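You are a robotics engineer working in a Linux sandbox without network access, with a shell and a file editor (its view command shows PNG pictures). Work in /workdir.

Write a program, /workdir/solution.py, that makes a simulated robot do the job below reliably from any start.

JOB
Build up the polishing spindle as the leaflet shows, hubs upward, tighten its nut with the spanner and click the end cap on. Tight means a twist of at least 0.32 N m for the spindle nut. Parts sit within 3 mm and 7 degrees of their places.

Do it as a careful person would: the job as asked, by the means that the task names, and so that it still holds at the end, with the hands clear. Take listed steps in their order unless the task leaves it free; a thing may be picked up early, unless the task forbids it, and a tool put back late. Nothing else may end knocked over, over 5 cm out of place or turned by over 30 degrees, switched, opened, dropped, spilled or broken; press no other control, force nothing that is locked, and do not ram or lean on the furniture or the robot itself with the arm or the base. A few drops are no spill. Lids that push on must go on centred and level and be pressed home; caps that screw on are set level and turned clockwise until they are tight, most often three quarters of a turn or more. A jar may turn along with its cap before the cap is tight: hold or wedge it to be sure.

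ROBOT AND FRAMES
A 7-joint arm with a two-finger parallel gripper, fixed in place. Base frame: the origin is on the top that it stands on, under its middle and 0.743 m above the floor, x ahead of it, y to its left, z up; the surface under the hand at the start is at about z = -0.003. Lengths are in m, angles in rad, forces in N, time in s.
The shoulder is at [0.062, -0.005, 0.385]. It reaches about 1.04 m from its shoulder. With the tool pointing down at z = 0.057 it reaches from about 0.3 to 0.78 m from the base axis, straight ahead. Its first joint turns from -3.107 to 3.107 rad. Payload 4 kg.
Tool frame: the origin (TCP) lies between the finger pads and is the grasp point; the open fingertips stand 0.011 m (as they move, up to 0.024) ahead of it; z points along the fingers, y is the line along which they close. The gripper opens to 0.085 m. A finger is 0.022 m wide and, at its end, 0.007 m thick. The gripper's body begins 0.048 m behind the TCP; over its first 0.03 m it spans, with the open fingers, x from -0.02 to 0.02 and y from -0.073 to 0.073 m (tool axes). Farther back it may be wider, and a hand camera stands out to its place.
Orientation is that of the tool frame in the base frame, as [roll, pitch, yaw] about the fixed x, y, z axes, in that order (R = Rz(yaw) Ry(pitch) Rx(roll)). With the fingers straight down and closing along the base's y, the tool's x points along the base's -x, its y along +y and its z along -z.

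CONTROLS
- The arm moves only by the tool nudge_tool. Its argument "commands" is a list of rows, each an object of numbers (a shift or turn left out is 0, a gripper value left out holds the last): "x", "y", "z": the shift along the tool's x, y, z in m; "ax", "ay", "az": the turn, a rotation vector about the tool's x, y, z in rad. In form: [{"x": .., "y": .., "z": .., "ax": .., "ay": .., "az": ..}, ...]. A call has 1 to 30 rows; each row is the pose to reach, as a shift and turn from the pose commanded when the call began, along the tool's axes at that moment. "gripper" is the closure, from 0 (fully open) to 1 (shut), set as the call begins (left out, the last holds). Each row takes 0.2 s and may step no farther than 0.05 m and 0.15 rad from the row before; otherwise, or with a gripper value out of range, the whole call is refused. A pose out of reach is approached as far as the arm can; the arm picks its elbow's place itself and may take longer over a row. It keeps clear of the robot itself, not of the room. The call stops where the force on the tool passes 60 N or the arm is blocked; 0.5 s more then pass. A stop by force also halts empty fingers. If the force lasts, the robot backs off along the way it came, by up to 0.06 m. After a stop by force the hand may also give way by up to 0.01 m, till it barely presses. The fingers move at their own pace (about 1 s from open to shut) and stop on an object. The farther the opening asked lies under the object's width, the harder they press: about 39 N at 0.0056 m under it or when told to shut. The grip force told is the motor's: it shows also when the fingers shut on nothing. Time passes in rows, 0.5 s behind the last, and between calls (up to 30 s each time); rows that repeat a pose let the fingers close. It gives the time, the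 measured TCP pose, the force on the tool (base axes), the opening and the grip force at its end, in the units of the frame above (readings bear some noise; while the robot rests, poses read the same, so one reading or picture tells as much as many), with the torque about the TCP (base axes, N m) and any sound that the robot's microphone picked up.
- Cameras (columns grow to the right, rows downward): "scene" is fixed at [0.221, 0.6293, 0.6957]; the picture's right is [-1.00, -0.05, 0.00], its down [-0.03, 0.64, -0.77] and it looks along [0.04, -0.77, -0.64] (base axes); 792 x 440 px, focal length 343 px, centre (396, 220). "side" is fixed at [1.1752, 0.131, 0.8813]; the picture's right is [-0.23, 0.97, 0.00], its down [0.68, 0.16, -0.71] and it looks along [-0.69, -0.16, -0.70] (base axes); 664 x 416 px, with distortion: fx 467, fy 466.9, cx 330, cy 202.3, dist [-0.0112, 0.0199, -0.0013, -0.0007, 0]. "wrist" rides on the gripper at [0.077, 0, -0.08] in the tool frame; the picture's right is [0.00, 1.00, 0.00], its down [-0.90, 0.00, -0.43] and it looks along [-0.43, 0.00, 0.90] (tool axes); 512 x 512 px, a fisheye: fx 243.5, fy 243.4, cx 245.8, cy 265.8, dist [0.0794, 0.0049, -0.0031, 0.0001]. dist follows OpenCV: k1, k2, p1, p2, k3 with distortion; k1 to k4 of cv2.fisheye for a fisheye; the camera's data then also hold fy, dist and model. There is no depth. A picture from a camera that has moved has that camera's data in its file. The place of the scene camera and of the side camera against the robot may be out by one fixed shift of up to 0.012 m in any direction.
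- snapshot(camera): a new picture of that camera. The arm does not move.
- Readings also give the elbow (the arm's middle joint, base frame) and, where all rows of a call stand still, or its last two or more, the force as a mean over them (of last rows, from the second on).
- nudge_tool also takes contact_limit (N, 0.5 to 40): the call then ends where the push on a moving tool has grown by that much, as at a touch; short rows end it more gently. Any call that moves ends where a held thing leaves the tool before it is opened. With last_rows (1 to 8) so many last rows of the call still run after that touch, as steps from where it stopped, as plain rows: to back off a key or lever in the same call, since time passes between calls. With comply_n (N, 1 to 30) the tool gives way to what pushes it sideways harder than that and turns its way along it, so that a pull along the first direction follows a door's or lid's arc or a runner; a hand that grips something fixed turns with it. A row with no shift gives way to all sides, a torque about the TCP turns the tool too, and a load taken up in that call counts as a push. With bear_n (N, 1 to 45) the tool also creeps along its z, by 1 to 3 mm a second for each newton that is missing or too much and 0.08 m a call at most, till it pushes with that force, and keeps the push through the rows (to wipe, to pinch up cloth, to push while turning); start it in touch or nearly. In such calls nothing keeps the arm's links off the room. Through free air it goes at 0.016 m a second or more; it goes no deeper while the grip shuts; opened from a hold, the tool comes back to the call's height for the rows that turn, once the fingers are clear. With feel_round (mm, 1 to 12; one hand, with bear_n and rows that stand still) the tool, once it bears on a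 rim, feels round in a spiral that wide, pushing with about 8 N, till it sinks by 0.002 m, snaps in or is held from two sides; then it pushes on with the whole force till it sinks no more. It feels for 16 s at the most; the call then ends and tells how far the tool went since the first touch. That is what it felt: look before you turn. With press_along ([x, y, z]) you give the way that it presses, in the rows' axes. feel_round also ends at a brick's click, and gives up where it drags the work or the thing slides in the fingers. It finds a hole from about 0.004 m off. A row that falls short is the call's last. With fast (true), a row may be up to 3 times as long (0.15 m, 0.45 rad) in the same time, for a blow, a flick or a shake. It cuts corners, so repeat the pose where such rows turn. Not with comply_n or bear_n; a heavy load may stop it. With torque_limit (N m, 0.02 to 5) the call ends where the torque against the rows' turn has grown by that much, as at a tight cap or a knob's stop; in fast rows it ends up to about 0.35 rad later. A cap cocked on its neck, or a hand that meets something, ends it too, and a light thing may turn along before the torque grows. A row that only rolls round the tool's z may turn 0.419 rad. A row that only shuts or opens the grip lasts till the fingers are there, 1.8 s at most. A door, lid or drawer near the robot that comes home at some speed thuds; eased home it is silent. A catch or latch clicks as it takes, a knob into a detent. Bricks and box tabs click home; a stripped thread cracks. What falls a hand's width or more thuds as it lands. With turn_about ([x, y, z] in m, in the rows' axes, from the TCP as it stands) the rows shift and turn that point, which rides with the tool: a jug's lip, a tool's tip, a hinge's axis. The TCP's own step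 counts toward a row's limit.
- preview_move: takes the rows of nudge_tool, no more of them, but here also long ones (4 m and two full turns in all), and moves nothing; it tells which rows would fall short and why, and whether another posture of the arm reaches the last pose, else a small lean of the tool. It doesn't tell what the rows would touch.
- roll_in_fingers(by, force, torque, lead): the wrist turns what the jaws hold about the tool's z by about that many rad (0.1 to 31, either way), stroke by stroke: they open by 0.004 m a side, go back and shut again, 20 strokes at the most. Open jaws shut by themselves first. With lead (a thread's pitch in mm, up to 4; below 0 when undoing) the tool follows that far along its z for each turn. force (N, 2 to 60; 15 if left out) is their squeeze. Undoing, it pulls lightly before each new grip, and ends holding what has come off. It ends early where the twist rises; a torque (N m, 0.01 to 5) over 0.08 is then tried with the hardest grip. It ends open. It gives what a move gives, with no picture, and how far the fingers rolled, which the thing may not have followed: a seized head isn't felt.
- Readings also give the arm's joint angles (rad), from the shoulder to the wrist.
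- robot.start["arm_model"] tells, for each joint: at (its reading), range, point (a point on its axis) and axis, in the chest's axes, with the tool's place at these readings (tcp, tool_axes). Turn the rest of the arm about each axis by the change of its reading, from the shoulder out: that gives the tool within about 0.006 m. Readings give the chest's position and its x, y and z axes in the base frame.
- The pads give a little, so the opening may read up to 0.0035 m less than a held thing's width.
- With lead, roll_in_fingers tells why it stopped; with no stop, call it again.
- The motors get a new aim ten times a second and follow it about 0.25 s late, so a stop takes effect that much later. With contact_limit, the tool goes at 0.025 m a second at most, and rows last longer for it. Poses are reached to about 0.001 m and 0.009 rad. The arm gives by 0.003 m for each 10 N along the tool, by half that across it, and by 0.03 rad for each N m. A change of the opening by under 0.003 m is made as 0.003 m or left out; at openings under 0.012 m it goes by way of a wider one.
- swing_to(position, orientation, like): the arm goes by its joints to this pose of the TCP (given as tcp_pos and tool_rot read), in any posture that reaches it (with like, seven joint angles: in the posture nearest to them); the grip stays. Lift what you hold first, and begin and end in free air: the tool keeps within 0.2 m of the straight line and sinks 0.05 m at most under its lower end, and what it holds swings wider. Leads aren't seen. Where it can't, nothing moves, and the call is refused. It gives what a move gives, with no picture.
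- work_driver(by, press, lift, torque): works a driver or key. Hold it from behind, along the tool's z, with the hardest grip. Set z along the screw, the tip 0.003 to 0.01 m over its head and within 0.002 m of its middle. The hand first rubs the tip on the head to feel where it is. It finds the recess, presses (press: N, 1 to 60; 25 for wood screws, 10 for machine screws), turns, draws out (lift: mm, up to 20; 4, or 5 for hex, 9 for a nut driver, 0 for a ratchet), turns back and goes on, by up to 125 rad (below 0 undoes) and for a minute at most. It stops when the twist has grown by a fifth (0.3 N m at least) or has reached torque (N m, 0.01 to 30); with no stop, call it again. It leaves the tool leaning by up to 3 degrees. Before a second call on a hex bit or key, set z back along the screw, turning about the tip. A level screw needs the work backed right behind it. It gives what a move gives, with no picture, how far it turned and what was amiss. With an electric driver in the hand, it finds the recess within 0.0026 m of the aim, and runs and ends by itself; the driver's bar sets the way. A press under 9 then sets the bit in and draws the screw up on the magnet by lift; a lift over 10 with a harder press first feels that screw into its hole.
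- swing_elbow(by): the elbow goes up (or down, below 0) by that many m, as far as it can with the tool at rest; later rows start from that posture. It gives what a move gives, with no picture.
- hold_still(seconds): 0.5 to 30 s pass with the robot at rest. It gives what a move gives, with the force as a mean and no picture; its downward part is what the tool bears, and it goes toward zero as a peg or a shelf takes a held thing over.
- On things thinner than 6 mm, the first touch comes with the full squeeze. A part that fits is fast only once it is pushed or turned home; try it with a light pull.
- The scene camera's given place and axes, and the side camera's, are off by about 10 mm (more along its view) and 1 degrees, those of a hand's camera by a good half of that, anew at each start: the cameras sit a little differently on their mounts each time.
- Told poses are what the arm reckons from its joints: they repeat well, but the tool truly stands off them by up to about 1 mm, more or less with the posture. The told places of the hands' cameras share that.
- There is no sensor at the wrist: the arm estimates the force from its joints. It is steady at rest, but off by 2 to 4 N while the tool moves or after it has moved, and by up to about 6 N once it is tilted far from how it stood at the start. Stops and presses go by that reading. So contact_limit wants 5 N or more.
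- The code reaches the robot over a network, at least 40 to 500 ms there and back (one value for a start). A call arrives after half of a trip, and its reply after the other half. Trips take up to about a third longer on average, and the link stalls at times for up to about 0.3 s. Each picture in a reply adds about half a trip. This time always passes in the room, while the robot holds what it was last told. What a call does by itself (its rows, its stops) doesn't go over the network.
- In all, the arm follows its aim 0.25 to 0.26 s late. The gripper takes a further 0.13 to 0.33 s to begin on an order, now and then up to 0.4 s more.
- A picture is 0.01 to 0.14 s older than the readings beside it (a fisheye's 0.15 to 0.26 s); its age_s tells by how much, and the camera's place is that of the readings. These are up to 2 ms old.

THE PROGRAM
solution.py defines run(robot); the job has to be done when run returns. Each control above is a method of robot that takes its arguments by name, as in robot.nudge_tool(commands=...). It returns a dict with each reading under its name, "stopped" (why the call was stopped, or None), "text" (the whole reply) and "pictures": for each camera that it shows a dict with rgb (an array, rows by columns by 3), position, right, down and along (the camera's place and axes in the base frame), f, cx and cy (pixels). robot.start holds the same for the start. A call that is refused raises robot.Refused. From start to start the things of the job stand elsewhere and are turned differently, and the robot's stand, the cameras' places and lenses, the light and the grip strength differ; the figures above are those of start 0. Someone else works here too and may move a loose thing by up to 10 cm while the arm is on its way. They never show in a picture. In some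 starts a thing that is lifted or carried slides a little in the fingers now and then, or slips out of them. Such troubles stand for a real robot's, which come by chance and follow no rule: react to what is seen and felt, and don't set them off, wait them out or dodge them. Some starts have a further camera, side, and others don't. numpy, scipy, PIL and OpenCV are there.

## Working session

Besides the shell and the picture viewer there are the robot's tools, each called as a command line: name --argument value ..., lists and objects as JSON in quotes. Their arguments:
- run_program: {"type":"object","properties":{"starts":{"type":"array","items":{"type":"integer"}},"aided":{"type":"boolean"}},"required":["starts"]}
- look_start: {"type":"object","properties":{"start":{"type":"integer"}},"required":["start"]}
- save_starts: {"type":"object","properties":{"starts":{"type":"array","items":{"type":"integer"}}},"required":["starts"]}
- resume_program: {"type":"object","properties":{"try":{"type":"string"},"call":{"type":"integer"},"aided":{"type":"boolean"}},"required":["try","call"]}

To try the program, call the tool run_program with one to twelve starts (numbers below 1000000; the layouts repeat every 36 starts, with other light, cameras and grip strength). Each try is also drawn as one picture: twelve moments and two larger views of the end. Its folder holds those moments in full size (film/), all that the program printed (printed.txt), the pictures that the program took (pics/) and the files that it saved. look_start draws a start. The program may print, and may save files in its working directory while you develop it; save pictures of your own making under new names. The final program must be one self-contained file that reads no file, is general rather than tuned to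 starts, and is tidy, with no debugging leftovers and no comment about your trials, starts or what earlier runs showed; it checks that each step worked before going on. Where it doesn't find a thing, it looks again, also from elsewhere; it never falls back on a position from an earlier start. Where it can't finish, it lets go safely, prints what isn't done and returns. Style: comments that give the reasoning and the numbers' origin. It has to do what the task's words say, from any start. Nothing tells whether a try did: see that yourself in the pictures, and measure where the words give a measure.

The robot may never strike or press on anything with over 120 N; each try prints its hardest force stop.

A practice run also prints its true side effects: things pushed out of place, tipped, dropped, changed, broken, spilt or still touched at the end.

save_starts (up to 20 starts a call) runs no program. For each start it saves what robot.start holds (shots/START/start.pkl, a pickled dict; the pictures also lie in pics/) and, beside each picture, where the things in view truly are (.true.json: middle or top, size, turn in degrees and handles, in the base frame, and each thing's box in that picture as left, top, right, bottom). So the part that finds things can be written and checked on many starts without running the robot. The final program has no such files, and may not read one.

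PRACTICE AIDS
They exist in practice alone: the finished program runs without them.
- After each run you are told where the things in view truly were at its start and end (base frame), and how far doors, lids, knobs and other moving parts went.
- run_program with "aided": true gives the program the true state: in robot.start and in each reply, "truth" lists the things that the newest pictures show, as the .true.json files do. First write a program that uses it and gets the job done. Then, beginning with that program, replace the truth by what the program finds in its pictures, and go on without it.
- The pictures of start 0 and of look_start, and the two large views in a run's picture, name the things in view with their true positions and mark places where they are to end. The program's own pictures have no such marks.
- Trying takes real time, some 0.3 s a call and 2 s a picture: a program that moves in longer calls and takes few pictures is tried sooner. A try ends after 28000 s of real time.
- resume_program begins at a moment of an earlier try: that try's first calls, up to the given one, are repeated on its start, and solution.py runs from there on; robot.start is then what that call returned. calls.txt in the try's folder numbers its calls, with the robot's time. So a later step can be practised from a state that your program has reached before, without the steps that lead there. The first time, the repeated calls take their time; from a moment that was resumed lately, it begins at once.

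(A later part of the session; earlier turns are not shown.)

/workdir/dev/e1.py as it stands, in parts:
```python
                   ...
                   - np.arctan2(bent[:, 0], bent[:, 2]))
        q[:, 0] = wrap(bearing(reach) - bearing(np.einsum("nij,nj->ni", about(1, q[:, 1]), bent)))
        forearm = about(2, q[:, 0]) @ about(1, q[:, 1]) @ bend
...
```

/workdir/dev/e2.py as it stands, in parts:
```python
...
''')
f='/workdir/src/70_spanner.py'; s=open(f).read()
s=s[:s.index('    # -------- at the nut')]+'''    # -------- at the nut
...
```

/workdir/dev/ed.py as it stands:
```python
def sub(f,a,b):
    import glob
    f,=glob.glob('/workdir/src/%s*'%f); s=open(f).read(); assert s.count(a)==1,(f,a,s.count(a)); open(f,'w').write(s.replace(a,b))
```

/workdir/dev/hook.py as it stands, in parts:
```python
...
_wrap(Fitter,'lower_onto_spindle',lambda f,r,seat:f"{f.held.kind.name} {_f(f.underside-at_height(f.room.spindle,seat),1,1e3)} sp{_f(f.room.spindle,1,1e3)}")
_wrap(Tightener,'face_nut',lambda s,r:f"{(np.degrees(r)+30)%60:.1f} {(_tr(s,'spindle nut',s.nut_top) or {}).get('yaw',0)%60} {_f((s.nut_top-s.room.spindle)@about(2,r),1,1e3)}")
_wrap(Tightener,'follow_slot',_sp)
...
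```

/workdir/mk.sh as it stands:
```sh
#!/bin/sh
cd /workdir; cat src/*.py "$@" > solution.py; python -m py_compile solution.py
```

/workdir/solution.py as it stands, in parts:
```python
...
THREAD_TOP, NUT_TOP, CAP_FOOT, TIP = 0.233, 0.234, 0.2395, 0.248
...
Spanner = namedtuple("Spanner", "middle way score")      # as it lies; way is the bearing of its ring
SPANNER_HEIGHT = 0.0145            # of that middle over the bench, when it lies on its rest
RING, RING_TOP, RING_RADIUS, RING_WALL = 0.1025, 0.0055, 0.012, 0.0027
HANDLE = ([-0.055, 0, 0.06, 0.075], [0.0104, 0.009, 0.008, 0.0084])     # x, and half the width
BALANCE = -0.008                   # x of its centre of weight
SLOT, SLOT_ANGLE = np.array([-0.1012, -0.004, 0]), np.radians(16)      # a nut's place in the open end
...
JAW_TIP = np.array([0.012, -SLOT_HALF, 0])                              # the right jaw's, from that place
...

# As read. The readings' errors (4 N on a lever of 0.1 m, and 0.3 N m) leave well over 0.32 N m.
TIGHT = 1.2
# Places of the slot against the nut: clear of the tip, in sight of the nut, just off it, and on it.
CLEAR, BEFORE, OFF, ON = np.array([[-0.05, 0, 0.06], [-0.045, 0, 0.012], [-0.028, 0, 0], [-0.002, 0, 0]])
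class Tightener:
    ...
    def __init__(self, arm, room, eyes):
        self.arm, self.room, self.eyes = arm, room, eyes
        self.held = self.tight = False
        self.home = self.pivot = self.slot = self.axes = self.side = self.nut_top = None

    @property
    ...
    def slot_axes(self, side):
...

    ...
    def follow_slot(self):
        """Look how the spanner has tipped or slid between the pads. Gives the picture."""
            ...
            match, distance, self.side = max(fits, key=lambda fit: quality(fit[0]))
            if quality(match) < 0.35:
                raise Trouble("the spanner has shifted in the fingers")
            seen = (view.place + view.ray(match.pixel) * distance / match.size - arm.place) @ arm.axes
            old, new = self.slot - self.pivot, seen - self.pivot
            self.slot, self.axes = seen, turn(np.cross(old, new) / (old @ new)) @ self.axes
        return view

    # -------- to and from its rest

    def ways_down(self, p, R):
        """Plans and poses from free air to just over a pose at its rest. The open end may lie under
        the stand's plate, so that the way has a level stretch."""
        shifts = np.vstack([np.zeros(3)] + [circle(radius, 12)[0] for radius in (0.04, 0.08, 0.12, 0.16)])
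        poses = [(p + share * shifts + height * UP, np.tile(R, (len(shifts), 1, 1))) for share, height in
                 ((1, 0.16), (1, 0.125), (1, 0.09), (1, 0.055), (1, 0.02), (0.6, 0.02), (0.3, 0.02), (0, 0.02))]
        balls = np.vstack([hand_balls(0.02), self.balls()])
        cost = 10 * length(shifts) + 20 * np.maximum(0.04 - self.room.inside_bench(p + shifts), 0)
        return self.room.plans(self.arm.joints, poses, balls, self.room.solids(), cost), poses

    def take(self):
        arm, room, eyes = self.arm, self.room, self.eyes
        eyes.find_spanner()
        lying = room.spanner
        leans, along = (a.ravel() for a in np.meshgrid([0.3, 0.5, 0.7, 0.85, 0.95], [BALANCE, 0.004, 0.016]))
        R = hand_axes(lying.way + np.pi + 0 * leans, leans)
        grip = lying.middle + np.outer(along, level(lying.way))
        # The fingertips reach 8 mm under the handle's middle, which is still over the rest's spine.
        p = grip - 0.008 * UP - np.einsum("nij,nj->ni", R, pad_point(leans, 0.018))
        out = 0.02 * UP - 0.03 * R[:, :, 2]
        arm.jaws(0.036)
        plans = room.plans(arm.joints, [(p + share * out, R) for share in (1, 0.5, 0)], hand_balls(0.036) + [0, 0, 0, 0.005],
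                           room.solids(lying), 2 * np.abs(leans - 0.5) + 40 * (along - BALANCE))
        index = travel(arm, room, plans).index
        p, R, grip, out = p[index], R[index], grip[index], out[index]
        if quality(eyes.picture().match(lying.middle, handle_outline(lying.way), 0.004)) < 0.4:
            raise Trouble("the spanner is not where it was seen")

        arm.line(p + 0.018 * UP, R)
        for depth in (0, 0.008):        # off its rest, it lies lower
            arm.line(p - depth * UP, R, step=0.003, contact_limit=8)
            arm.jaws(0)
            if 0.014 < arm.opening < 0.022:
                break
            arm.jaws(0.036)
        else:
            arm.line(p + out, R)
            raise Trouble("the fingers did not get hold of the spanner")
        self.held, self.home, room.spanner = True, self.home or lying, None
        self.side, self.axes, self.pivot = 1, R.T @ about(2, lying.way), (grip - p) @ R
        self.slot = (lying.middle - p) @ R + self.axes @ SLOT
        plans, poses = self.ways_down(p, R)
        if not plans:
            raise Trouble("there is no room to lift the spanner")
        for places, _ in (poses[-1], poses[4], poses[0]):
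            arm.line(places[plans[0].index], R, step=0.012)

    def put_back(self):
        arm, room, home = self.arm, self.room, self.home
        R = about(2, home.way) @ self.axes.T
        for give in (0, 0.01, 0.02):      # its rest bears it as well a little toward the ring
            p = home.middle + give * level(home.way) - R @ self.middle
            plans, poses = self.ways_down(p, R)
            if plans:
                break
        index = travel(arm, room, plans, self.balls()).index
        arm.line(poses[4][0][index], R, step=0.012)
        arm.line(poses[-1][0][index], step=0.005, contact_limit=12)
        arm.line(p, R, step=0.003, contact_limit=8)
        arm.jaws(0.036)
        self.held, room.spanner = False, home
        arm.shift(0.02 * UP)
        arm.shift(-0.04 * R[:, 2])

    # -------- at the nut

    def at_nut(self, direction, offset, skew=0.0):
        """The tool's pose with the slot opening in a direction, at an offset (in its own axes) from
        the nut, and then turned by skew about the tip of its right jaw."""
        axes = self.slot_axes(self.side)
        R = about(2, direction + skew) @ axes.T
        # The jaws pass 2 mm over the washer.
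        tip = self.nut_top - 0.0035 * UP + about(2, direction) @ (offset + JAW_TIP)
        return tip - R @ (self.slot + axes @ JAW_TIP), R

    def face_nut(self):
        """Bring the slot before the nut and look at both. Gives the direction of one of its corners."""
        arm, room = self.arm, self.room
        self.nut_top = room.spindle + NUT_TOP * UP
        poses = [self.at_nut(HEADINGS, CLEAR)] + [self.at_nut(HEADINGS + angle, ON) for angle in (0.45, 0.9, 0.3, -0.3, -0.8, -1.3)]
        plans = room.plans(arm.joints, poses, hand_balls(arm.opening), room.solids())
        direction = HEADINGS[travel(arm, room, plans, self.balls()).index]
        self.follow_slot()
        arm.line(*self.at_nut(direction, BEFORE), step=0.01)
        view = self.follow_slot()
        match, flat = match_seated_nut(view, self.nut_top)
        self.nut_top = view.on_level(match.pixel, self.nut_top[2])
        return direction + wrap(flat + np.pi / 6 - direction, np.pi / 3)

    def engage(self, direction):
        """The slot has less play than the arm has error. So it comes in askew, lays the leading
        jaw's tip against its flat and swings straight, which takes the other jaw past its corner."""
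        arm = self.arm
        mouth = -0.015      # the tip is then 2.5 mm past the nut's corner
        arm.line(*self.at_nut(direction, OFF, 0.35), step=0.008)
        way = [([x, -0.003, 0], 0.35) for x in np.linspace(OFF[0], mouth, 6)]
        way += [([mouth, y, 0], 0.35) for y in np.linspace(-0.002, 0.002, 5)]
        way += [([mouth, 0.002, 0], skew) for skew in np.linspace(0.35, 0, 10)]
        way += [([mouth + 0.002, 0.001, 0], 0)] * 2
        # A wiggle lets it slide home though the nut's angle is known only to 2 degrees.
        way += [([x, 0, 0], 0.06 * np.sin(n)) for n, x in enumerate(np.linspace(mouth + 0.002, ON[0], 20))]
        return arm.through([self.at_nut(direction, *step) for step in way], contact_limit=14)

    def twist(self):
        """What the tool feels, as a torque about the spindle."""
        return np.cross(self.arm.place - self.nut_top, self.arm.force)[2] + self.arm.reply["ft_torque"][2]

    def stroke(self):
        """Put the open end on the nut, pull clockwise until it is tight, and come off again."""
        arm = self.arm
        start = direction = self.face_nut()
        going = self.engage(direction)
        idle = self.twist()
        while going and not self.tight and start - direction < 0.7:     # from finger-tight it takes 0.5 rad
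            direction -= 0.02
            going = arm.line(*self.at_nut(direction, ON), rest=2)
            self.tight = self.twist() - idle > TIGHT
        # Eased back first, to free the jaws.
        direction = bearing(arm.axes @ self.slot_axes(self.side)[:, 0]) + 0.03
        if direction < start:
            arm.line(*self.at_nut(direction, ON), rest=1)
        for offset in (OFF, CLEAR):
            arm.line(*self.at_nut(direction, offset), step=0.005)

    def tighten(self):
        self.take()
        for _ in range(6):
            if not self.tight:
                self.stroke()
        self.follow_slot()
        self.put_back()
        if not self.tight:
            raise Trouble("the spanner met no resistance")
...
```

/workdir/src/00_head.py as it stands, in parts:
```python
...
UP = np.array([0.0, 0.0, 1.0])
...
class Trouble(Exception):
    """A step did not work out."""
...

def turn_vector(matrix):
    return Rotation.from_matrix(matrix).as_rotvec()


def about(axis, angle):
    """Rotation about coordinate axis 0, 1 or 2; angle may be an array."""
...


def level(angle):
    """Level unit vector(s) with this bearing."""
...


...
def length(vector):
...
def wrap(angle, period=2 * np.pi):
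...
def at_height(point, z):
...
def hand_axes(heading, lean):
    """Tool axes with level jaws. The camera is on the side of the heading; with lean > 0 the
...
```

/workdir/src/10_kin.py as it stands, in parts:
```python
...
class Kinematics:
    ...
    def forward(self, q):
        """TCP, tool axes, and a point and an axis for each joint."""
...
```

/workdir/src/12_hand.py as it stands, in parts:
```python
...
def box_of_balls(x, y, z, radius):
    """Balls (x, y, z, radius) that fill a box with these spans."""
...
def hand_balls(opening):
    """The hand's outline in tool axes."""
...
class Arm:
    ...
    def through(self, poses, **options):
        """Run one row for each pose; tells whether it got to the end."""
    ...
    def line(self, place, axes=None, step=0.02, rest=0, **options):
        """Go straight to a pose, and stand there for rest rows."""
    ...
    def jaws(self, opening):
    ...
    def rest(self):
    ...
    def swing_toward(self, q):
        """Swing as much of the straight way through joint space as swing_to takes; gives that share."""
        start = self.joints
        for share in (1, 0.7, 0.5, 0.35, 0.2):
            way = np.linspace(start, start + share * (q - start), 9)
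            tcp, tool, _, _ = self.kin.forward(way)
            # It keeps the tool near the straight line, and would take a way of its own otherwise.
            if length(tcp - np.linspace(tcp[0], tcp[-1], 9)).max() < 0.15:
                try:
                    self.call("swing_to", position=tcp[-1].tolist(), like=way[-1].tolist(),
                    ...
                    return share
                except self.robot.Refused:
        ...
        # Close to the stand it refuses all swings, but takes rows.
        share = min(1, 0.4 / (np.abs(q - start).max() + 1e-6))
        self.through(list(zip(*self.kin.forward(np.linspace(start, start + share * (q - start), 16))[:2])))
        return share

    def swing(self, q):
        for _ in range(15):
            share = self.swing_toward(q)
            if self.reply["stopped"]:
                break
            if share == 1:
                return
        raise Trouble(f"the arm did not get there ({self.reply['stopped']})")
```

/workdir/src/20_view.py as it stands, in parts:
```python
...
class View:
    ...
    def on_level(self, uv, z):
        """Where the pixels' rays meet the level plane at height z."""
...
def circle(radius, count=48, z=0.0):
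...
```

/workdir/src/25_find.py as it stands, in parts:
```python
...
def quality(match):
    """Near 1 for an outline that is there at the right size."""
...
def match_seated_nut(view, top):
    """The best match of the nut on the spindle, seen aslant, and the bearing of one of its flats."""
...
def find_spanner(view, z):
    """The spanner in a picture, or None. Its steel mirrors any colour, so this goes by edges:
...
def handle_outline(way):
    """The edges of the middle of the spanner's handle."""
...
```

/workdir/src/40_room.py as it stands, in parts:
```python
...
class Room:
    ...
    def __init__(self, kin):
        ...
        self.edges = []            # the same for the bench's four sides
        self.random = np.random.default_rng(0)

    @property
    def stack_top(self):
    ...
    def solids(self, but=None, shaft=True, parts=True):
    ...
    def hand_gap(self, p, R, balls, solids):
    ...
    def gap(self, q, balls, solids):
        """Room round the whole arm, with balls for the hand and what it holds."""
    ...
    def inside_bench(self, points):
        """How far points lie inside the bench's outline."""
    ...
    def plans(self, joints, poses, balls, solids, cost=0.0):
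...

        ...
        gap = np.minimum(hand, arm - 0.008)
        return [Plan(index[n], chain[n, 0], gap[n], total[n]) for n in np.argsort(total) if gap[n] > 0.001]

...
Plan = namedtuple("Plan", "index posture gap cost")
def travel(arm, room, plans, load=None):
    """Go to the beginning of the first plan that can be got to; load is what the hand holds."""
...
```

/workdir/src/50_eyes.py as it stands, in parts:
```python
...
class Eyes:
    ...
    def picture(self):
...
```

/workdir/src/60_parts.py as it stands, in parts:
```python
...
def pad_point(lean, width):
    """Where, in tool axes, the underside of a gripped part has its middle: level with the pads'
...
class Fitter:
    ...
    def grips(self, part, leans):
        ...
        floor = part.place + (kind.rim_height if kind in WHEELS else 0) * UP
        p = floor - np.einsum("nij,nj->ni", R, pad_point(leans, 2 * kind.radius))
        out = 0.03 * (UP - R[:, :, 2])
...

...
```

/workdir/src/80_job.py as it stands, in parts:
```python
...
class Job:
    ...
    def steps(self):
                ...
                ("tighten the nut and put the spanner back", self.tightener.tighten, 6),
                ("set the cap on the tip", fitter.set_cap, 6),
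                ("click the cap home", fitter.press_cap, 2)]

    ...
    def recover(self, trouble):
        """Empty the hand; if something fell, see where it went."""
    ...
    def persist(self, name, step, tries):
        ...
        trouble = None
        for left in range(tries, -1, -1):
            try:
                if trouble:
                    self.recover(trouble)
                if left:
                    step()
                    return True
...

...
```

```bash
cd /workdir/dev; cat > e4b.py <<'E'
from ed import sub
sub('05','''SPANNER_HEIGHT = 0.0145            # of that middle over the bench, when it lies on its rest
''','''SPANNER_HEIGHT = 0.0145            # of that middle over the bench, when it lies on its rest
BAR, BAR_WIDTH, BAR_END = 0.045, 0.012, 0.03      # the rest's two crossbars lie at x = +-BAR
''')
f='/workdir/src/70_spanner.py'; s=open(f).read()
s=s[:s.index('    # -------- to and from its rest')]+'''    # -------- to and from its rest

    def grips(self, lying):
        """Plans for gripping the spanner, and the places, axes, ways out and points on it that they index."""
        leans, along = (a.ravel() for a in np.meshgrid([0.3, 0.5, 0.7, 0.85], [BALANCE, 0.004, 0.016]))
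        R = hand_axes(lying.way + np.pi + 0 * leans, leans)
        grip = lying.middle + np.outer(along, level(lying.way))
        # The fingertips reach 8 mm under the handle's middle, which is still over the rest's spine.
        p = grip - 0.008 * UP - turned(R, pad_point(leans, 0.018))
        out = 0.02 * UP - 0.03 * R[:, :, 2]
        room = self.room
        plans = room.plans(self.arm.joints, [(p + share * out, R) for share in (1, 0.5, 0)],
                           hand_balls(0.036) + [0, 0, 0, 0.006], room.solids(room.spanner),
                           5 * np.abs(leans - 0.42) + 40 * (along - BALANCE))
        return plans, list(zip(p, R, out, grip))

    def ways_down(self, p, R):
        """Plans and poses from free air to just over a pose at its rest. The open end may lie under
        the stand's plate, so that the way has a level stretch."""
        room = self.room
        shifts = np.vstack([np.zeros(3)] + [circle(radius, 12)[0] for radius in (0.04, 0.08, 0.12, 0.16)])
        poses = [(p + share * shifts + height * UP, np.tile(R, (len(shifts), 1, 1))) for share, height in
                 ((1, 0.16), (1, 0.125), (1, 0.09), (1, 0.055), (1, 0.02), (0.6, 0.02), (0.3, 0.02), (0, 0.02))]
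        # The spanner has room where it lay, even if its outline of balls has not.
        lack = max(0.004 - room.hand_gap(*poses[-1], self.balls(), room.solids())[0], 0)
        balls = np.vstack([hand_balls(0.02), self.balls() - [0, 0, 0, lack]])
        cost = 10 * length(shifts) + 20 * np.maximum(0.04 - room.inside_bench(p + shifts), 0)
        return room.plans(self.arm.joints, poses, balls, room.solids(), cost), poses

    def slide_rest(self, shifts):
        """Slide the rest, with the spanner on it, by one of these shifts. It is held by the end of a crossbar."""
        arm, room, lying = self.arm, self.room, self.room.spanner
        n, sides, bars, leans = (a.ravel() for a in np.meshgrid(range(len(shifts)), [1, -1], [BAR, -BAR], [0.7, 0.9]))
        headings, shifts = lying.way + sides * np.pi / 2, np.array(shifts)[n]
        R = hand_axes(headings, leans)
        p = (at_height(lying.middle, room.z + 0.002) + np.outer(bars, level(lying.way))
             - (BAR_END - 0.002) * level(headings) - turned(R, pad_point(leans, BAR_WIDTH)))
        out = 0.03 * (UP - R[:, :, 2])
        poses = [(place, R) for place in (p + out, p, p + shifts / 2, p + shifts, p + shifts + out)]
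        arm.jaws(0.036)
        index = travel(arm, room, room.plans(arm.joints, poses, hand_balls(0.036), room.solids(lying), 5 * length(shifts))).index
        p, R, out, shift = p[index], R[index], out[index], shifts[index]
        self.check_place(lying)
        arm.line(p + 0.5 * out, R)
        arm.line(p, step=0.003, contact_limit=7)
        arm.jaws(0)
        gripped = abs(arm.opening - BAR_WIDTH) < 0.004
        if gripped:
            self.rest_place = lying.middle if self.rest_place is None else self.rest_place
            arm.shift(shift + 0.002 * UP, step=0.005, contact_limit=15)
            room.spanner = lying._replace(middle=lying.middle + at_height(arm.place - p, 0))
            self.home = None
        arm.jaws(0.036)
        arm.shift(out)
        if not gripped:
            raise Trouble("the fingers did not get hold of the spanner's rest")

    def bring_into_reach(self):
        """Slide the rest over bare bench to where the spanner is easy to grip."""
        room, lying = self.room, self.room.spanner
        footprint = box_of_balls((-0.125, 0.125), (-0.035, 0.035), (0, 0), 0.018)
        R = np.tile(about(2, lying.way), (8, 1, 1))

        def suits(shift):
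            way = lying.middle + np.linspace(0, shift, 8)
            clear = room.hand_gap(way, R, footprint, room.solids(lying))
            if clear.min() < min(clear[0], 0.005) or room.inside_bench(way[-1]) < 0.07:
                return False
            return any(plan.cost < 4 for plan in self.grips(lying._replace(middle=way[-1]))[0])

        shifts = [shift for radius in (0.08, 0.14, 0.2, 0.26) for shift in circle(radius, 12)[0] if suits(shift)]
        if not shifts:
            raise Trouble("the spanner cannot be brought into reach")
        self.slide_rest(shifts)

    def return_rest(self):
        """Slide the rest back to where it stood, if it had to be moved."""
        for _ in range(0 if self.rest_place is None else 3):
            self.eyes.find_spanner()
            shift = at_height(self.rest_place - self.room.spanner.middle, 0)
            if length(shift) < 0.02:
                return
            self.slide_rest([shift * (1 - 0.008 / length(shift))])      # a little short: room is scarce there

    def check_place(self, lying):
        if quality(self.eyes.picture().match(lying.middle, handle_outline(lying.way), 0.004)) < 0.4:
            raise Trouble("the spanner is not where it was seen")

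    def take(self):
        arm, room = self.arm, self.room
        self.eyes.find_spanner()
        if not self.grips(room.spanner)[0]:
            self.bring_into_reach()
            self.eyes.find_spanner()
        lying = room.spanner
        plans, choices = self.grips(lying)
        arm.jaws(0.036)
        p, R, out, grip = choices[travel(arm, room, plans).index]
        self.check_place(lying)

        arm.line(p + 0.018 * UP, R)
        for depth in (0, 0.008):        # off its rest, it lies lower
            arm.line(p - depth * UP, R, step=0.003, contact_limit=8)
            arm.jaws(0)
            if 0.014 < arm.opening < 0.022:
                break
            arm.jaws(0.036)
        else:
            arm.line(p + out, R)
            raise Trouble("the fingers did not get hold of the spanner")
        self.held, self.home, room.spanner = True, self.home or lying, None
        self.side, self.axes, self.pivot = 1, R.T @ about(2, lying.way), (grip - p) @ R
        self.slot = (lying.middle - p) @ R + self.axes @ SLOT
        plans, poses = self.ways_down(p, R)
        if not plans:
            raise Trouble("there is no room to lift the spanner")
        for places, _ in (poses[-1], poses[4], poses[0]):
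            arm.line(places[plans[0].index], R, step=0.012)

    def put_back(self):
        arm, room, home = self.arm, self.room, self.home
        R = about(2, home.way) @ self.axes.T
        for give in (0, 0.01, 0.02):      # its rest bears it as well a little toward the ring
            p = home.middle + give * level(home.way) - R @ self.middle
            plans, poses = self.ways_down(p, R)
            if plans:
                break
        index = travel(arm, room, plans, self.balls()).index
        arm.line(poses[4][0][index], R, step=0.012)
        arm.line(poses[-1][0][index], step=0.005, contact_limit=12)
        arm.line(p - 0.004 * UP, R, step=0.003, contact_limit=7)
        arm.jaws(0.036)
        self.held, room.spanner = False, home
        arm.shift(0.02 * UP)
        arm.shift(-0.04 * R[:, 2])

    # -------- at the nut

    def at_nut(self, direction, offset, skew=0.0):
        """The tool's pose with the slot opening in a direction, at an offset (in its own axes) from
        the nut, and then turned by skew about the tip of its right jaw."""
        axes = self.slot_axes(self.side)
        R = about(2, direction + skew) @ axes.T
        # The jaws pass 2 mm over the washer.
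        tip = self.nut_top - 0.0035 * UP + about(2, direction) @ (offset + JAW_TIP)
        return tip - R @ (self.slot + axes @ JAW_TIP), R

    def face_nut(self):
        """Bring the slot before one of the nut's corners and look at both. Gives the angle that
        the arm has room to pull through."""
        arm, room = self.arm, self.room
        for _ in range(3):
            self.nut_top = room.spindle + NUT_TOP * UP
            corners, pulls = (a.ravel() for a in np.meshgrid(self.corner + np.arange(6) * np.pi / 3, [0.7, 0.45, 0.25]))
            poses = [self.at_nut(corners, CLEAR)]
            poses += [self.at_nut(corners + angle, ON) for angle in (0.5, 0, -0.6 * pulls, -pulls - 0.15)]
            plans = room.plans(arm.joints, poses, hand_balls(arm.opening), room.solids(), -4 * pulls)
            index = travel(arm, room, plans, self.balls()).index
            self.follow_slot()
            arm.line(*self.at_nut(corners[index], BEFORE), step=0.01)
            view = self.follow_slot()
            match, flat = match_seated_nut(view, self.nut_top)
            self.nut_top = view.on_level(match.pixel, self.nut_top[2])
            self.corner = corners[index] + wrap(flat + np.pi / 6 - corners[index], np.pi / 3)
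            if abs(self.corner - corners[index]) < 0.15:
                break
        return pulls[index]

    def engage(self):
        """The slot has less play than the arm has error. So it comes in askew, lays the leading
        jaw's tip against its flat and swings straight, which takes the other jaw past its corner."""
        mouth = -0.015      # the tip is then 2.5 mm past the nut's corner
        self.arm.line(*self.at_nut(self.corner, OFF, 0.35), step=0.008)
        way = [([x, -0.003, 0], 0.35) for x in np.linspace(OFF[0], mouth, 6)]
        way += [([mouth, y, 0], 0.35) for y in np.linspace(-0.002, 0.002, 5)]
        way += [([mouth, 0.002, 0], skew) for skew in np.linspace(0.35, 0, 10)]
        way += [([mouth + 0.002, 0.001, 0], 0)] * 2
        # A wiggle lets it slide home though the nut's angle is known only to 3 degrees.
        way += [([x, 0, 0], 0.06 * np.sin(n)) for n, x in enumerate(np.linspace(mouth + 0.002, ON[0], 20))]
        return self.arm.through([self.at_nut(self.corner, *step) for step in way], contact_limit=14)

    def twist(self):
        """What the tool feels, as a torque about the spindle."""
        return np.cross(self.arm.place - self.nut_top, self.arm.force)[2] + self.arm.reply["ft_torque"][2]

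    def stroke(self):
        """Put the open end on the nut, pull clockwise until it is tight, and come off again."""
        arm, pull = self.arm, self.face_nut()
        going, twists = self.engage(), [self.twist()]
        while going and not self.tight and 0.02 * len(twists) < pull:
            self.corner -= 0.02
            going = arm.line(*self.at_nut(self.corner, ON), rest=2)
            self.tight = self.twist() - np.median(twists) > TIGHT
            twists.append(self.twist())
        if len(twists) > 2:     # eased back first, to free the jaws
            self.corner += 0.05
            arm.line(*self.at_nut(self.corner, ON), rest=1)
        for offset in (OFF, CLEAR):
            arm.line(*self.at_nut(self.corner, offset), step=0.005)

    def tighten(self):
        self.take()
        for _ in range(8):
            if not self.tight:
                self.stroke()
        self.follow_slot()
        self.put_back()
        if not self.tight:
            raise Trouble("the spanner met no resistance")
'''
open(f,'w').write(s)
sub('70','''# As read. The readings' errors (4 N on a lever of 0.1 m, and 0.3 N m) leave well over 0.32 N m.
TIGHT = 1.2
''','''# The rise of the twist that counts as tight. Readings are off by up to 0.6 N m (4 N on a lever
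# of 0.1 m, and the torque's own error), which leaves more than the 0.32 N m asked for.
TIGHT = 1.0
''')
sub('70','''        self.home = self.pivot = self.slot = self.axes = self.side = self.nut_top = None
''','''        self.pivot = self.slot = self.axes = self.side = None
        self.home = None            # as it lay on its rest
        self.rest_place = None      # where the rest stood, if it has been moved
        self.nut_top, self.corner = None, 0.0       # the bearing of a corner is a guess until it is seen
''')
sub('00','''def turn_vector(matrix):''','''def turned(matrices, vectors):
    """Each vector turned by its own matrix."""
    return np.einsum("nij,nj->ni", matrices, vectors)


def turn_vector(matrix):''')
sub('10','np.einsum("nij,nj->ni", about(1, q[:, 1]), bent)','turned(about(1, q[:, 1]), bent)')
sub('60','np.einsum("nij,nj->ni", R, pad_point(leans, 2 * kind.radius))','turned(R, pad_point(leans, 2 * kind.radius))')
sub('80','''                ("set the cap on the tip",''','''                ("put the spanner's rest back", self.tightener.return_rest, 4),
                ("set the cap on the tip",''')
sub('12','''        start = self.joints
        for share in (1, 0.7, 0.5, 0.35, 0.2):
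''','''        start = self.joints
        span = np.abs(q - start).max()
        for share in [1] + [share for share in (0.7, 0.5, 0.35, 0.2) if share * span > 0.2]:
''')
sub('12','''        share = min(1, 0.4 / (np.abs(q - start).max() + 1e-6))
        self.through(list(zip(*self.kin.forward(np.linspace(start, start + share * (q - start), 16))[:2])))
        return share

    def swing(self, q):
        for _ in range(15):
            share = self.swing_toward(q)
            if self.reply["stopped"]:
''','''        share = 0.4 / max(span, 0.4)
        return share * self.through(list(zip(*self.kin.forward(np.linspace(start, start + share * (q - start), 16))[:2])))

    def swing(self, q):
        for _ in range(15):
            share = self.swing_toward(q)
            if self.reply["stopped"] or not share:
''')
sub('12','''        raise Trouble(f"the arm did not get there ({self.reply['stopped']})")''','''        raise Trouble("the arm did not get there")''')
sub('40','''        self.random = np.random.default_rng(0)
''','''        self.random = np.random.default_rng(0)
        self.setbacks = 0          # in the present step; the more there are, the more the plans vary
''')
sub('40','''        return [Plan(index[n], chain[n, 0], gap[n], total[n]) for n in np.argsort(total) if gap[n] > 0.001]''','''        order = np.argsort(total + 0.6 * self.setbacks * self.random.random(len(total)))
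        return [Plan(index[n], chain[n, 0], gap[n], total[n]) for n in order if gap[n] > 0.001]''')
sub('80','''        for left in range(tries, -1, -1):
            try:
                if trouble:
                    self.recover(trouble)
                if left:
''','''        for self.room.setbacks in range(tries + 1):
            try:
                if trouble:
                    self.recover(trouble)
                if self.room.setbacks < tries:
''')
sub('80','''        for self.room.setbacks in range(tries + 1):
            try:''','''        for attempt in range(tries + 1):
            self.room.setbacks = attempt
            try:''')
sub('80','''if self.room.setbacks < tries''','''if attempt < tries''')
E
python e4b.py; sed -i "s/lambda s,r:f\"{(np.degrees(r)+30)%60/lambda s,r:f\"{(np.degrees(s.corner)+30)%60/; s/@about(2,r),1,1e3)}/@about(2,s.corner),1,1e3)} pull {r}/" hook.py; python res.py 35_19 15 18; cd ..; ./mk.sh dev/hook.py dev/_res.py; grep -h "run_nut_down \[" runs/035_*/trace.txt | grep twist | cut -c1-60 | head -3; for d in runs/035_*; do grep "run_nut_down \[" $d/trace.txt | sed 's/.*rolled: //' | tr '\n' ' '; echo; done
```

```text
/workdir/runs/035_start19 call 388 ['spindle nut']
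327 842 run_nut_down [430.3 -3.5 247.2] F[0 0 1] o29.1 the t
386 965 run_nut_down [528.3 -164.7 240.5] F[-2 -0 -1] o29.2 
351 826 run_nut_down [403.6 343.6 242.1] F[0 -0 1] o29.3 the
17.802 12.566 6.528 
14.661 15.708 6.51 
15.01 15.708 6.51 
15.533 15.708 5.603 
14.312 15.708 6.946 
17.279 12.566 7.4 
14.661 12.566 7.313 
17.453 15.708 3.822 

14.661 15.708 6.51 
16.406 12.566 7.854 
16.581 15.708 4.712 
```

resume_program --try "035_start19" --call 388 --aided true

```text
start 19: the program ran to its end; ended at 2760 s after 959 calls; force stops 0; side effects: spindle nut on the floor; spindle rest was pushed out of place; spindle spanner was dropped, not set down; picture: runs/036_start19/film.png
truly, at the start (base frame, m): shaft collar middle [0.959, 0.142, 0.003], turned -132.0 degrees; flange middle [0.63, 0.133, 0.002], turned 171.0 degrees; felt wheel middle [0.915, -0.023, 0.011], turned -175.0 degrees; flange middle [0.336, -0.177, 0.002], turned -52.0 degrees; spacer middle [0.595, -0.208, 0.006], turned 35.0 degrees; flange middle [0.79, 0.143, 0.002], turned 135.0 degrees; brush wheel middle [0.744, -0.131, 0.011], turned 100.0 degrees; flange middle [0.29, -0.084, 0.002], turned -76.0 degrees; spacer middle [0.412, 0.058, 0.006], turned -147.0 degrees; flange middle [0.517, 0.078, 0.002], turned 3.0 degrees; mop wheel middle [0.461, -0.258, 0.011], turned -164.0 degrees; flange middle [0.673, -0.029, 0.002], turned -89.0 degrees; thrust washer middle [0.438, -0.048, 0.001], turned 94.0 degrees; spindle nut middle [0.297, 0.026, 0.002], turned -99.0 degrees; end cap middle [0.553, -0.143, 0.007], turned 9.0 degrees
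truly, at the end (base frame, m): shaft collar middle [0.54, -0.048, 0.033], turned 143.0 degrees; flange middle [0.622, 0.152, 0.002], turned 178.0 degrees; felt wheel middle [0.54, -0.048, 0.062], turned 145.0 degrees; flange middle [0.458, 0.014, 0.002], turned -77.0 degrees; spacer middle [0.625, -0.133, 0.006], turned -113.0 degrees; flange middle [0.54, -0.048, 0.044], turned 96.0 degrees; brush wheel middle [0.54, -0.049, 0.099], turned 87.0 degrees; flange middle [0.383, -0.051, 0.002], turned -49.0 degrees; spacer middle [0.54, -0.048, 0.131], turned -144.0 degrees; flange middle [0.54, -0.048, 0.118], turned 0.0 degrees; mop wheel middle [0.54, -0.048, 0.154], turned -141.0 degrees; flange middle [0.54, -0.048, 0.081], turned -118.0 degrees; thrust washer middle [0.54, -0.048, 0.172], turned 102.0 degrees; spindle nut middle [0.651, -0.405, -0.733], turned 172.0 degrees; end cap middle [0.553, -0.143, 0.007], turned 9.0 degrees
158 Trying to tighten the nut and put the spanner back: it slipped out of the fingers.
236 Trying to tighten the nut and put the spanner back: it slipped out of the fingers.
452 Trying to tighten the nut and put the spanner back: it slipped out of the fingers.
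471 Trying to tighten the nut and put the spanner back: it slipped out of the fingers.
708 Trying to tighten the nut and put the spanner back: it slipped out of the fingers.
922 Trying to tighten the nut and put the spanner back: the spanner is not to be seen.
926 left 2
```

```bash
cd /workdir; python tr.py 36_19 0 240 spanner | grep -v "swing\|jaws"
```

```text
2 PIC _job []
# __init__ None
6 PIC look/picture [[[0.172, -0.103, 0.012], [0.006, 0.018], 2, -88.0]]
# find_spanner Spanner(middle=array([ 0.1709, -0.1029,  0.0122]), way=(1.5795229730548683), score=(0.5394854296549241))
11 PIC check_place/picture [[[0.172, -0.103, 0.012], [0.006, 0.018], 2, -88.0]]
12 841 bring_into_reach/slide_rest [216.5 -148.2 51.5] F[1 2 1] o35.7
13 844 bring_into_reach/slide_rest [207.1 -148.6 25.6] F[0 -1 0] o35.7
15 852 slide_rest/shift [328.1 -218.8 27.0] F[-0 -1 -3] o11.9
17 855 slide_rest/shift [348.0 -217.8 80.7] F[0 -2 -2] o36.0
21 PIC look/picture [[[0.294, -0.174, 0.012], [0.006, 0.018], 2, -89.0]]
# find_spanner Spanner(middle=array([ 0.2922, -0.1742,  0.0122]), way=(1.5707963267948966), score=(0.33432364398503217))
25 PIC check_place/picture [[[0.294, -0.174, 0.012], [0.006, 0.018], 2, -89.0]]
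26 873 tighten/take [292.2 -172.1 46.4] F[2 0 0] o35.7
27 875 tighten/take [292.3 -171.9 28.7] F[0 -1 -2] o35.7
29 878 tighten/take [291.7 -172.1 48.7] F[0 1 -4] o18.4
30 880 tighten/take [332.9 -171.7 49.0] F[-1 -2 -1] o18.4
31 883 tighten/take [331.7 -172.1 188.6] F[-1 0 -3] o18.4
35 PIC follow_slot/picture [[[0.488, 0.093, 0.288], [0.281, 0.294], 2, -75.0]]
# follow_slot slot[-93.4 -4.0 0.0] side 1 pitch 0.6 yaw -76.3 true yaw -75.0 tilt 2 dc[0.4 -1.4 -0.1] ft[-7.1 5.9]
36 891 stroke/face_nut [488.0 90.2 256.6] F[-1 -1 0] o18.4
38 PIC follow_slot/picture [[[0.49, 0.089, 0.24], [0.233, 0.246], 2, -75.0]]
# follow_slot slot[-93.4 -4.0 0.0] side 1 pitch 0.5 yaw -75.9 true yaw -75.0 tilt 2 dc[1.3 -1.6 -0.4] ft[-7.4 5.6]
43 PIC follow_slot/picture [[[0.497, -0.193, 0.288], [0.28, 0.295], 2, 68.0]]
# follow_slot slot[-93.6 -4.0 0.0] side 1 pitch 0.1 yaw 66.9 true yaw 68.0 tilt 2 dc[1.0 -1.3 -0.1] ft[-8.1 6.9]
44 909 stroke/face_nut [496.8 -190.8 256.2] F[3 -2 0] o18.4
46 PIC follow_slot/picture [[[0.497, -0.187, 0.24], [0.232, 0.247], 2, 69.0]]
# follow_slot slot[-94.4 -4.1 0.0] side 1 pitch 0.3 yaw 67.3 true yaw 69.0 tilt 2 dc[0.6 -1.0 -0.5] ft[-8.5 6.5]
# face_nut 49.3 52.0 [0.5 -3.8 234.0] pull 0.45
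47 913 stroke/engage [535.2 -184.2 243.6] F[-0 0 -2] o18.4
48 920 stroke/engage [496.3 -152.4 243.8] F[2 2 -0] o18.4
49 924 stroke/engage [501.4 -147.1 244.0] F[2 2 -0] o18.4
twists 0.05 0.25 0.25 0.5 0.5 0.35 0.35 0.28 0.28 0.5 0.5 0.63 0.63 0.44 0.44 0.64 0.64 0.49 0.49 0.43 0.43 0.16 0.16 0.06 0.06 0.27 0.27 0.22 0.22 -0.05 -0.05 0.03 0.03 0.27 0.27 0.35 0.35 0.51 0.51 0.5 0.5 0.69 0.69 0.59 0.59
80 PIC follow_slot/picture [[[0.494, 0.096, 0.283], [0.275, 0.291], 1, -78.0]]
# follow_slot slot[-94.0 -4.0 0.0] side 1 pitch 1.6 yaw -78.9 true yaw -78.0 tilt 1 dc[0.3 -0.7 -5.3] ft[-13.3 2.7]
81 982 stroke/face_nut [495.9 94.2 256.2] F[0 -1 0] o18.0
83 PIC follow_slot/picture [[[0.498, 0.091, 0.235], [0.224, 0.246], 3, -78.0]]
# follow_slot slot[-94.1 -4.0 0.0] side 1 pitch 0.1 yaw -78.8 true yaw -78.0 tilt 3 dc[0.4 -1.4 -5.0] ft[-16.0 6.0]
89 PIC follow_slot/picture [[[0.525, -0.198, 0.283], [0.271, 0.295], 3, 79.0]]
# follow_slot slot[-94.9 -4.1 0.0] side 1 pitch 0.0 yaw 78.0 true yaw 79.0 tilt 3 dc[0.8 -1.1 -4.7] ft[-16.7 7.3]
90 1006 stroke/face_nut [525.0 -197.4 255.8] F[3 -1 2] o18.0
92 PIC follow_slot/picture [[[0.525, -0.193, 0.236], [0.225, 0.247], 3, 79.0]]
# follow_slot slot[-94.4 -4.0 0.0] side 1 pitch 0.4 yaw 78.0 true yaw 79.0 tilt 3 dc[-0.3 -0.8 -4.5] ft[-15.5 6.5]
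95 PIC follow_slot/picture [[[0.479, -0.186, 0.283], [0.271, 0.295], 3, 61.0]]
# follow_slot slot[-93.9 -4.0 0.0] side 1 pitch -0.3 yaw 59.8 true yaw 61.0 tilt 3 dc[-0.0 -1.1 -5.2] ft[-17.2 6.8]
96 1014 stroke/face_nut [479.5 -184.6 255.5] F[4 -0 2] o18.0
98 PIC follow_slot/picture [[[0.481, -0.18, 0.235], [0.224, 0.246], 3, 61.0]]
# follow_slot slot[-93.8 -4.0 0.0] side 1 pitch 0.1 yaw 59.5 true yaw 61.0 tilt 3 dc[-1.2 -0.9 -5.2] ft[-16.2 5.8]
# face_nut 37.5 52.0 [-0.9 -2.5 234.0] pull 0.25
99 1019 stroke/engage [505.0 -182.0 244.6] F[4 0 -2] o18.0
100 1026 stroke/engage [474.2 -142.7 244.0] F[1 1 -1] o18.0
101 1030 stroke/engage [479.8 -137.5 244.1] F[2 -0 2] o18.0
twists 0.33 0.69 0.69 0.58 0.58 0.69 0.69 0.77 0.77 0.53 0.53 0.45 0.45 0.55 0.55 0.63 0.63 0.44 0.44 0.4 0.4 0.6 0.6 0.5 0.5
122 PIC follow_slot/picture [[[0.496, 0.095, 0.283], [0.272, 0.294], 3, -78.0]]
# follow_slot slot[-94.0 -4.0 0.0] side 1 pitch 0.1 yaw -79.2 true yaw -78.0 tilt 3 dc[-0.4 -1.3 -5.1] ft[-16.1 5.9]
123 1073 stroke/face_nut [496.9 93.8 255.8] F[-2 -1 -2] o18.0
125 PIC follow_slot/picture [[[0.498, 0.091, 0.235], [0.224, 0.247], 3, -78.0]]
# follow_slot slot[-93.9 -4.0 0.0] side 1 pitch 0.1 yaw -79.3 true yaw -78.0 tilt 3 dc[0.5 -0.4 -5.5] ft[-16.5 6.5]
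130 PIC follow_slot/picture [[[0.517, -0.196, 0.283], [0.272, 0.295], 3, 76.0]]
# follow_slot slot[-94.3 -4.0 0.0] side 1 pitch -0.0 yaw 74.8 true yaw 76.0 tilt 3 dc[-0.2 -1.2 -4.9] ft[-15.9 7.1]
131 1091 stroke/face_nut [516.5 -196.5 255.5] F[3 1 0] o18.0
133 PIC follow_slot/picture [[[0.517, -0.192, 0.235], [0.224, 0.246], 3, 76.0]]
# follow_slot slot[-94.9 -4.1 0.0] side 1 pitch 0.6 yaw 74.7 true yaw 76.0 tilt 3 dc[0.0 -0.5 -5.2] ft[-16.2 5.8]
136 PIC follow_slot/picture [[[0.477, -0.185, 0.283], [0.271, 0.295], 3, 60.0]]
# follow_slot slot[-93.6 -4.0 0.0] side 1 pitch -0.3 yaw 59.1 true yaw 60.0 tilt 3 dc[-1.1 -0.6 -5.0] ft[-17.0 7.0]
137 1099 stroke/face_nut [477.8 -182.8 255.5] F[3 -0 2] o18.0
139 PIC follow_slot/picture [[[0.479, -0.179, 0.235], [0.224, 0.247], 3, 60.0]]
# follow_slot slot[-94.2 -4.0 0.0] side 1 pitch 0.0 yaw 58.6 true yaw 60.0 tilt 3 dc[-0.1 -1.0 -5.2] ft[-16.2 6.8]
# face_nut 29.7 52.0 [-1.8 -3.2 234.0] pull 0.25
140 1103 stroke/engage [487.5 -176.4 243.6] F[3 1 -1] o18.0
141 1110 stroke/engage [462.1 -134.2 243.9] F[3 -0 1] o18.0
142 1114 stroke/engage [468.6 -129.7 244.1] F[3 0 -0] o18.0
twists 0.33 0.56 0.56 0.39 0.39 0.18 0.18 -0.2 -0.2 -0.0 -0.0 0.06 0.06 0.39 0.39 0.36 0.36 0.43 0.43 0.42 0.42 0.58 0.58 0.82 0.82
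## Trying to tighten the nut and put the spanner back: it slipped out of the fingers.
163 PIC look/picture [[[0.563, -0.271, 0.002], [-0.005, 0.009], 1, 42.0]]
166 PIC look/picture [[[0.294, -0.174, 0.003], [-0.003, 0.009], 0, -89.0]]
# find_spanner Spanner(middle=array([ 0.5624, -0.2721,  0.0122]), way=(3.857177646907468), score=(0.352872753461251))
170 PIC check_place/picture [[[0.563, -0.271, 0.002], [-0.005, 0.009], 1, 42.0]]
171 1178 tighten/take [547.0 -286.2 48.3] F[4 0 2] o35.7
172 1180 tighten/take [547.2 -286.7 30.6] F[2 2 2] o35.7
175 1185 tighten/take [546.8 -286.0 22.7] F[-1 1 4] o36.0
177 1188 tighten/take [547.2 -286.4 50.0] F[1 -1 -0] o17.7
178 1189 tighten/take [547.1 -286.3 49.9] F[2 0 0] o17.7
179 1192 tighten/take [546.0 -286.2 190.3] F[3 1 -2] o17.7
182 PIC follow_slot/picture [[[0.564, -0.196, 0.285], [0.278, 0.292], 1, 93.0]]
# follow_slot slot[-118.8 -4.1 0.0] side 1 pitch 2.6 yaw 92.2 true yaw 93.0 tilt 1 dc[0.9 -0.7 -2.6] ft[-9.5 4.5]
183 1200 stroke/face_nut [564.7 -215.3 258.7] F[4 1 -1] o17.7
185 PIC follow_slot/picture [[[0.562, -0.192, 0.237], [0.228, 0.247], 2, 94.0]]
# follow_slot slot[-119.4 -4.1 0.0] side 1 pitch 0.0 yaw 92.8 true yaw 94.0 tilt 2 dc[0.9 -1.4 -3.1] ft[-12.1 6.9]
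# face_nut 12.2 52.0 [0.9 -1.7 234.0] pull 0.7
186 1204 stroke/engage [592.2 -195.7 246.5] F[0 -0 -1] o17.7
187 1211 stroke/engage [537.4 -180.8 246.7] F[2 -1 -1] o17.7
188 1215 stroke/engage [538.7 -174.7 245.5] F[1 1 -0] o17.7
twists 0.18 0.01 0.01 0.27 0.27 0.14 0.14 0.25 0.25 0.41 0.41 0.75 0.75 0.34 0.34 0.55 0.55 0.48 0.48 0.57 0.57 0.33 0.33 0.01 0.01 0.06 0.06 0.41 0.41 0.27 0.27 0.24 0.24 0.35 0.35 0.36 0.36 0.26 0.26 0.17 0.17 0.34 0.34 0.19 0.19 0.23 0.23 0.3 0.3 0.34 0.34 0.44 0.44 0.18 0.18 0.57 0.57 0.37 0.37 0.57 0.57 0.32 0.32 0.31 0.31 0.32 0.32 0.24 0.24
229 PIC follow_slot/picture [[[0.473, 0.088, 0.284], [0.274, 0.294], 2, -69.0]]
# follow_slot slot[-118.8 -4.1 0.0] side 1 pitch 3.8 yaw -69.8 true yaw -69.0 tilt 2 dc[1.0 -1.4 -3.3] ft[-13.2 6.8]
230 1291 stroke/face_nut [465.6 105.0 257.8] F[2 2 -2] o17.7
232 PIC follow_slot/picture [[[0.475, 0.083, 0.237], [0.227, 0.247], 2, -69.0]]
# follow_slot slot[-119.4 -4.1 0.0] side 1 pitch -0.0 yaw -69.9 true yaw -69.0 tilt 2 dc[1.6 -1.0 -3.4] ft[-13.4 6.6]
## Trying to tighten the nut and put the spanner back: it slipped out of the fingers.
```

```bash
cd /workdir; ls; ls src dev runs 2>/dev/null | head -150; wc -l src/*; cat mk.sh
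```

```text
__pycache__
dev
mk.sh
mont.py
pics
pm.py
runs
shots
sm.py
solution.py
src
start0
tab.py
tmp
tr.py
dev:
_res.py
base0.py
cam.py
e1.py
e10_open.py
e11.py
e2.py
e3.py
e4.py
e4b.py
e5.py
e6.py
e7.py
e8.py
e9.py
ed.py
hook.py
lib.py
model0.py
replay.py
res.py
rl.py
room.pkl
stats.py
t1.py
t10.py
t11.py
t12.py
t13.py
t14.py
t15.py
t16.py
t17.py
t18.py
t19.py
t2.py
t3.py
t4.py
t40.py
t41.py
t42.py
t43.py
t44.py
t45.py
t46.py
t47.py
t48.py
t49.py
t5.py
t6.py
t7.py
t8.py
t9.py
x1.py

runs:
003_start3
004_start0
005_start0
006_start0
008_start0
008_start3
008_start9
009_start0
010_start0
011_start0
012_start0
013_start0
014_start0
015_start0
016_start0
017_start0
018_start0
019_start0
020_start0
021_start0
022_start0
023_start0
024_start0
025_start0
026_start0
027_start1
027_start14
027_start17
027_start18
027_start25
027_start3
027_start4
027_start9
028_start1
028_start4
029_start1
030_start0
030_start10
030_start11
030_start14
030_start17
030_start2
030_start4
030_start5
030_start6
030_start7
030_start8
030_start9
031_start11
032_start11
033_start11
034_start11
035_start12
035_start13
035_start15
035_start16
035_start18
035_start19
035_start20
035_start21
035_start22
035_start23
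035_start24
035_start25
036_start19

src:
00_head.py
05_things.py
10_kin.py
12_hand.py
20_view.py
25_find.py
40_room.py
50_eyes.py
60_parts.py
70_spanner.py
80_job.py
   75 src/00_head.py
   55 src/05_things.py
   67 src/10_kin.py
  130 src/12_hand.py
  175 src/20_view.py
  206 src/25_find.py
  238 src/40_room.py
  204 src/50_eyes.py
  264 src/60_parts.py
  261 src/70_spanner.py
   71 src/80_job.py
 1746 total
#!/bin/sh
cd /workdir; cat src/*.py "$@" > solution.py; python -m py_compile solution.py
```

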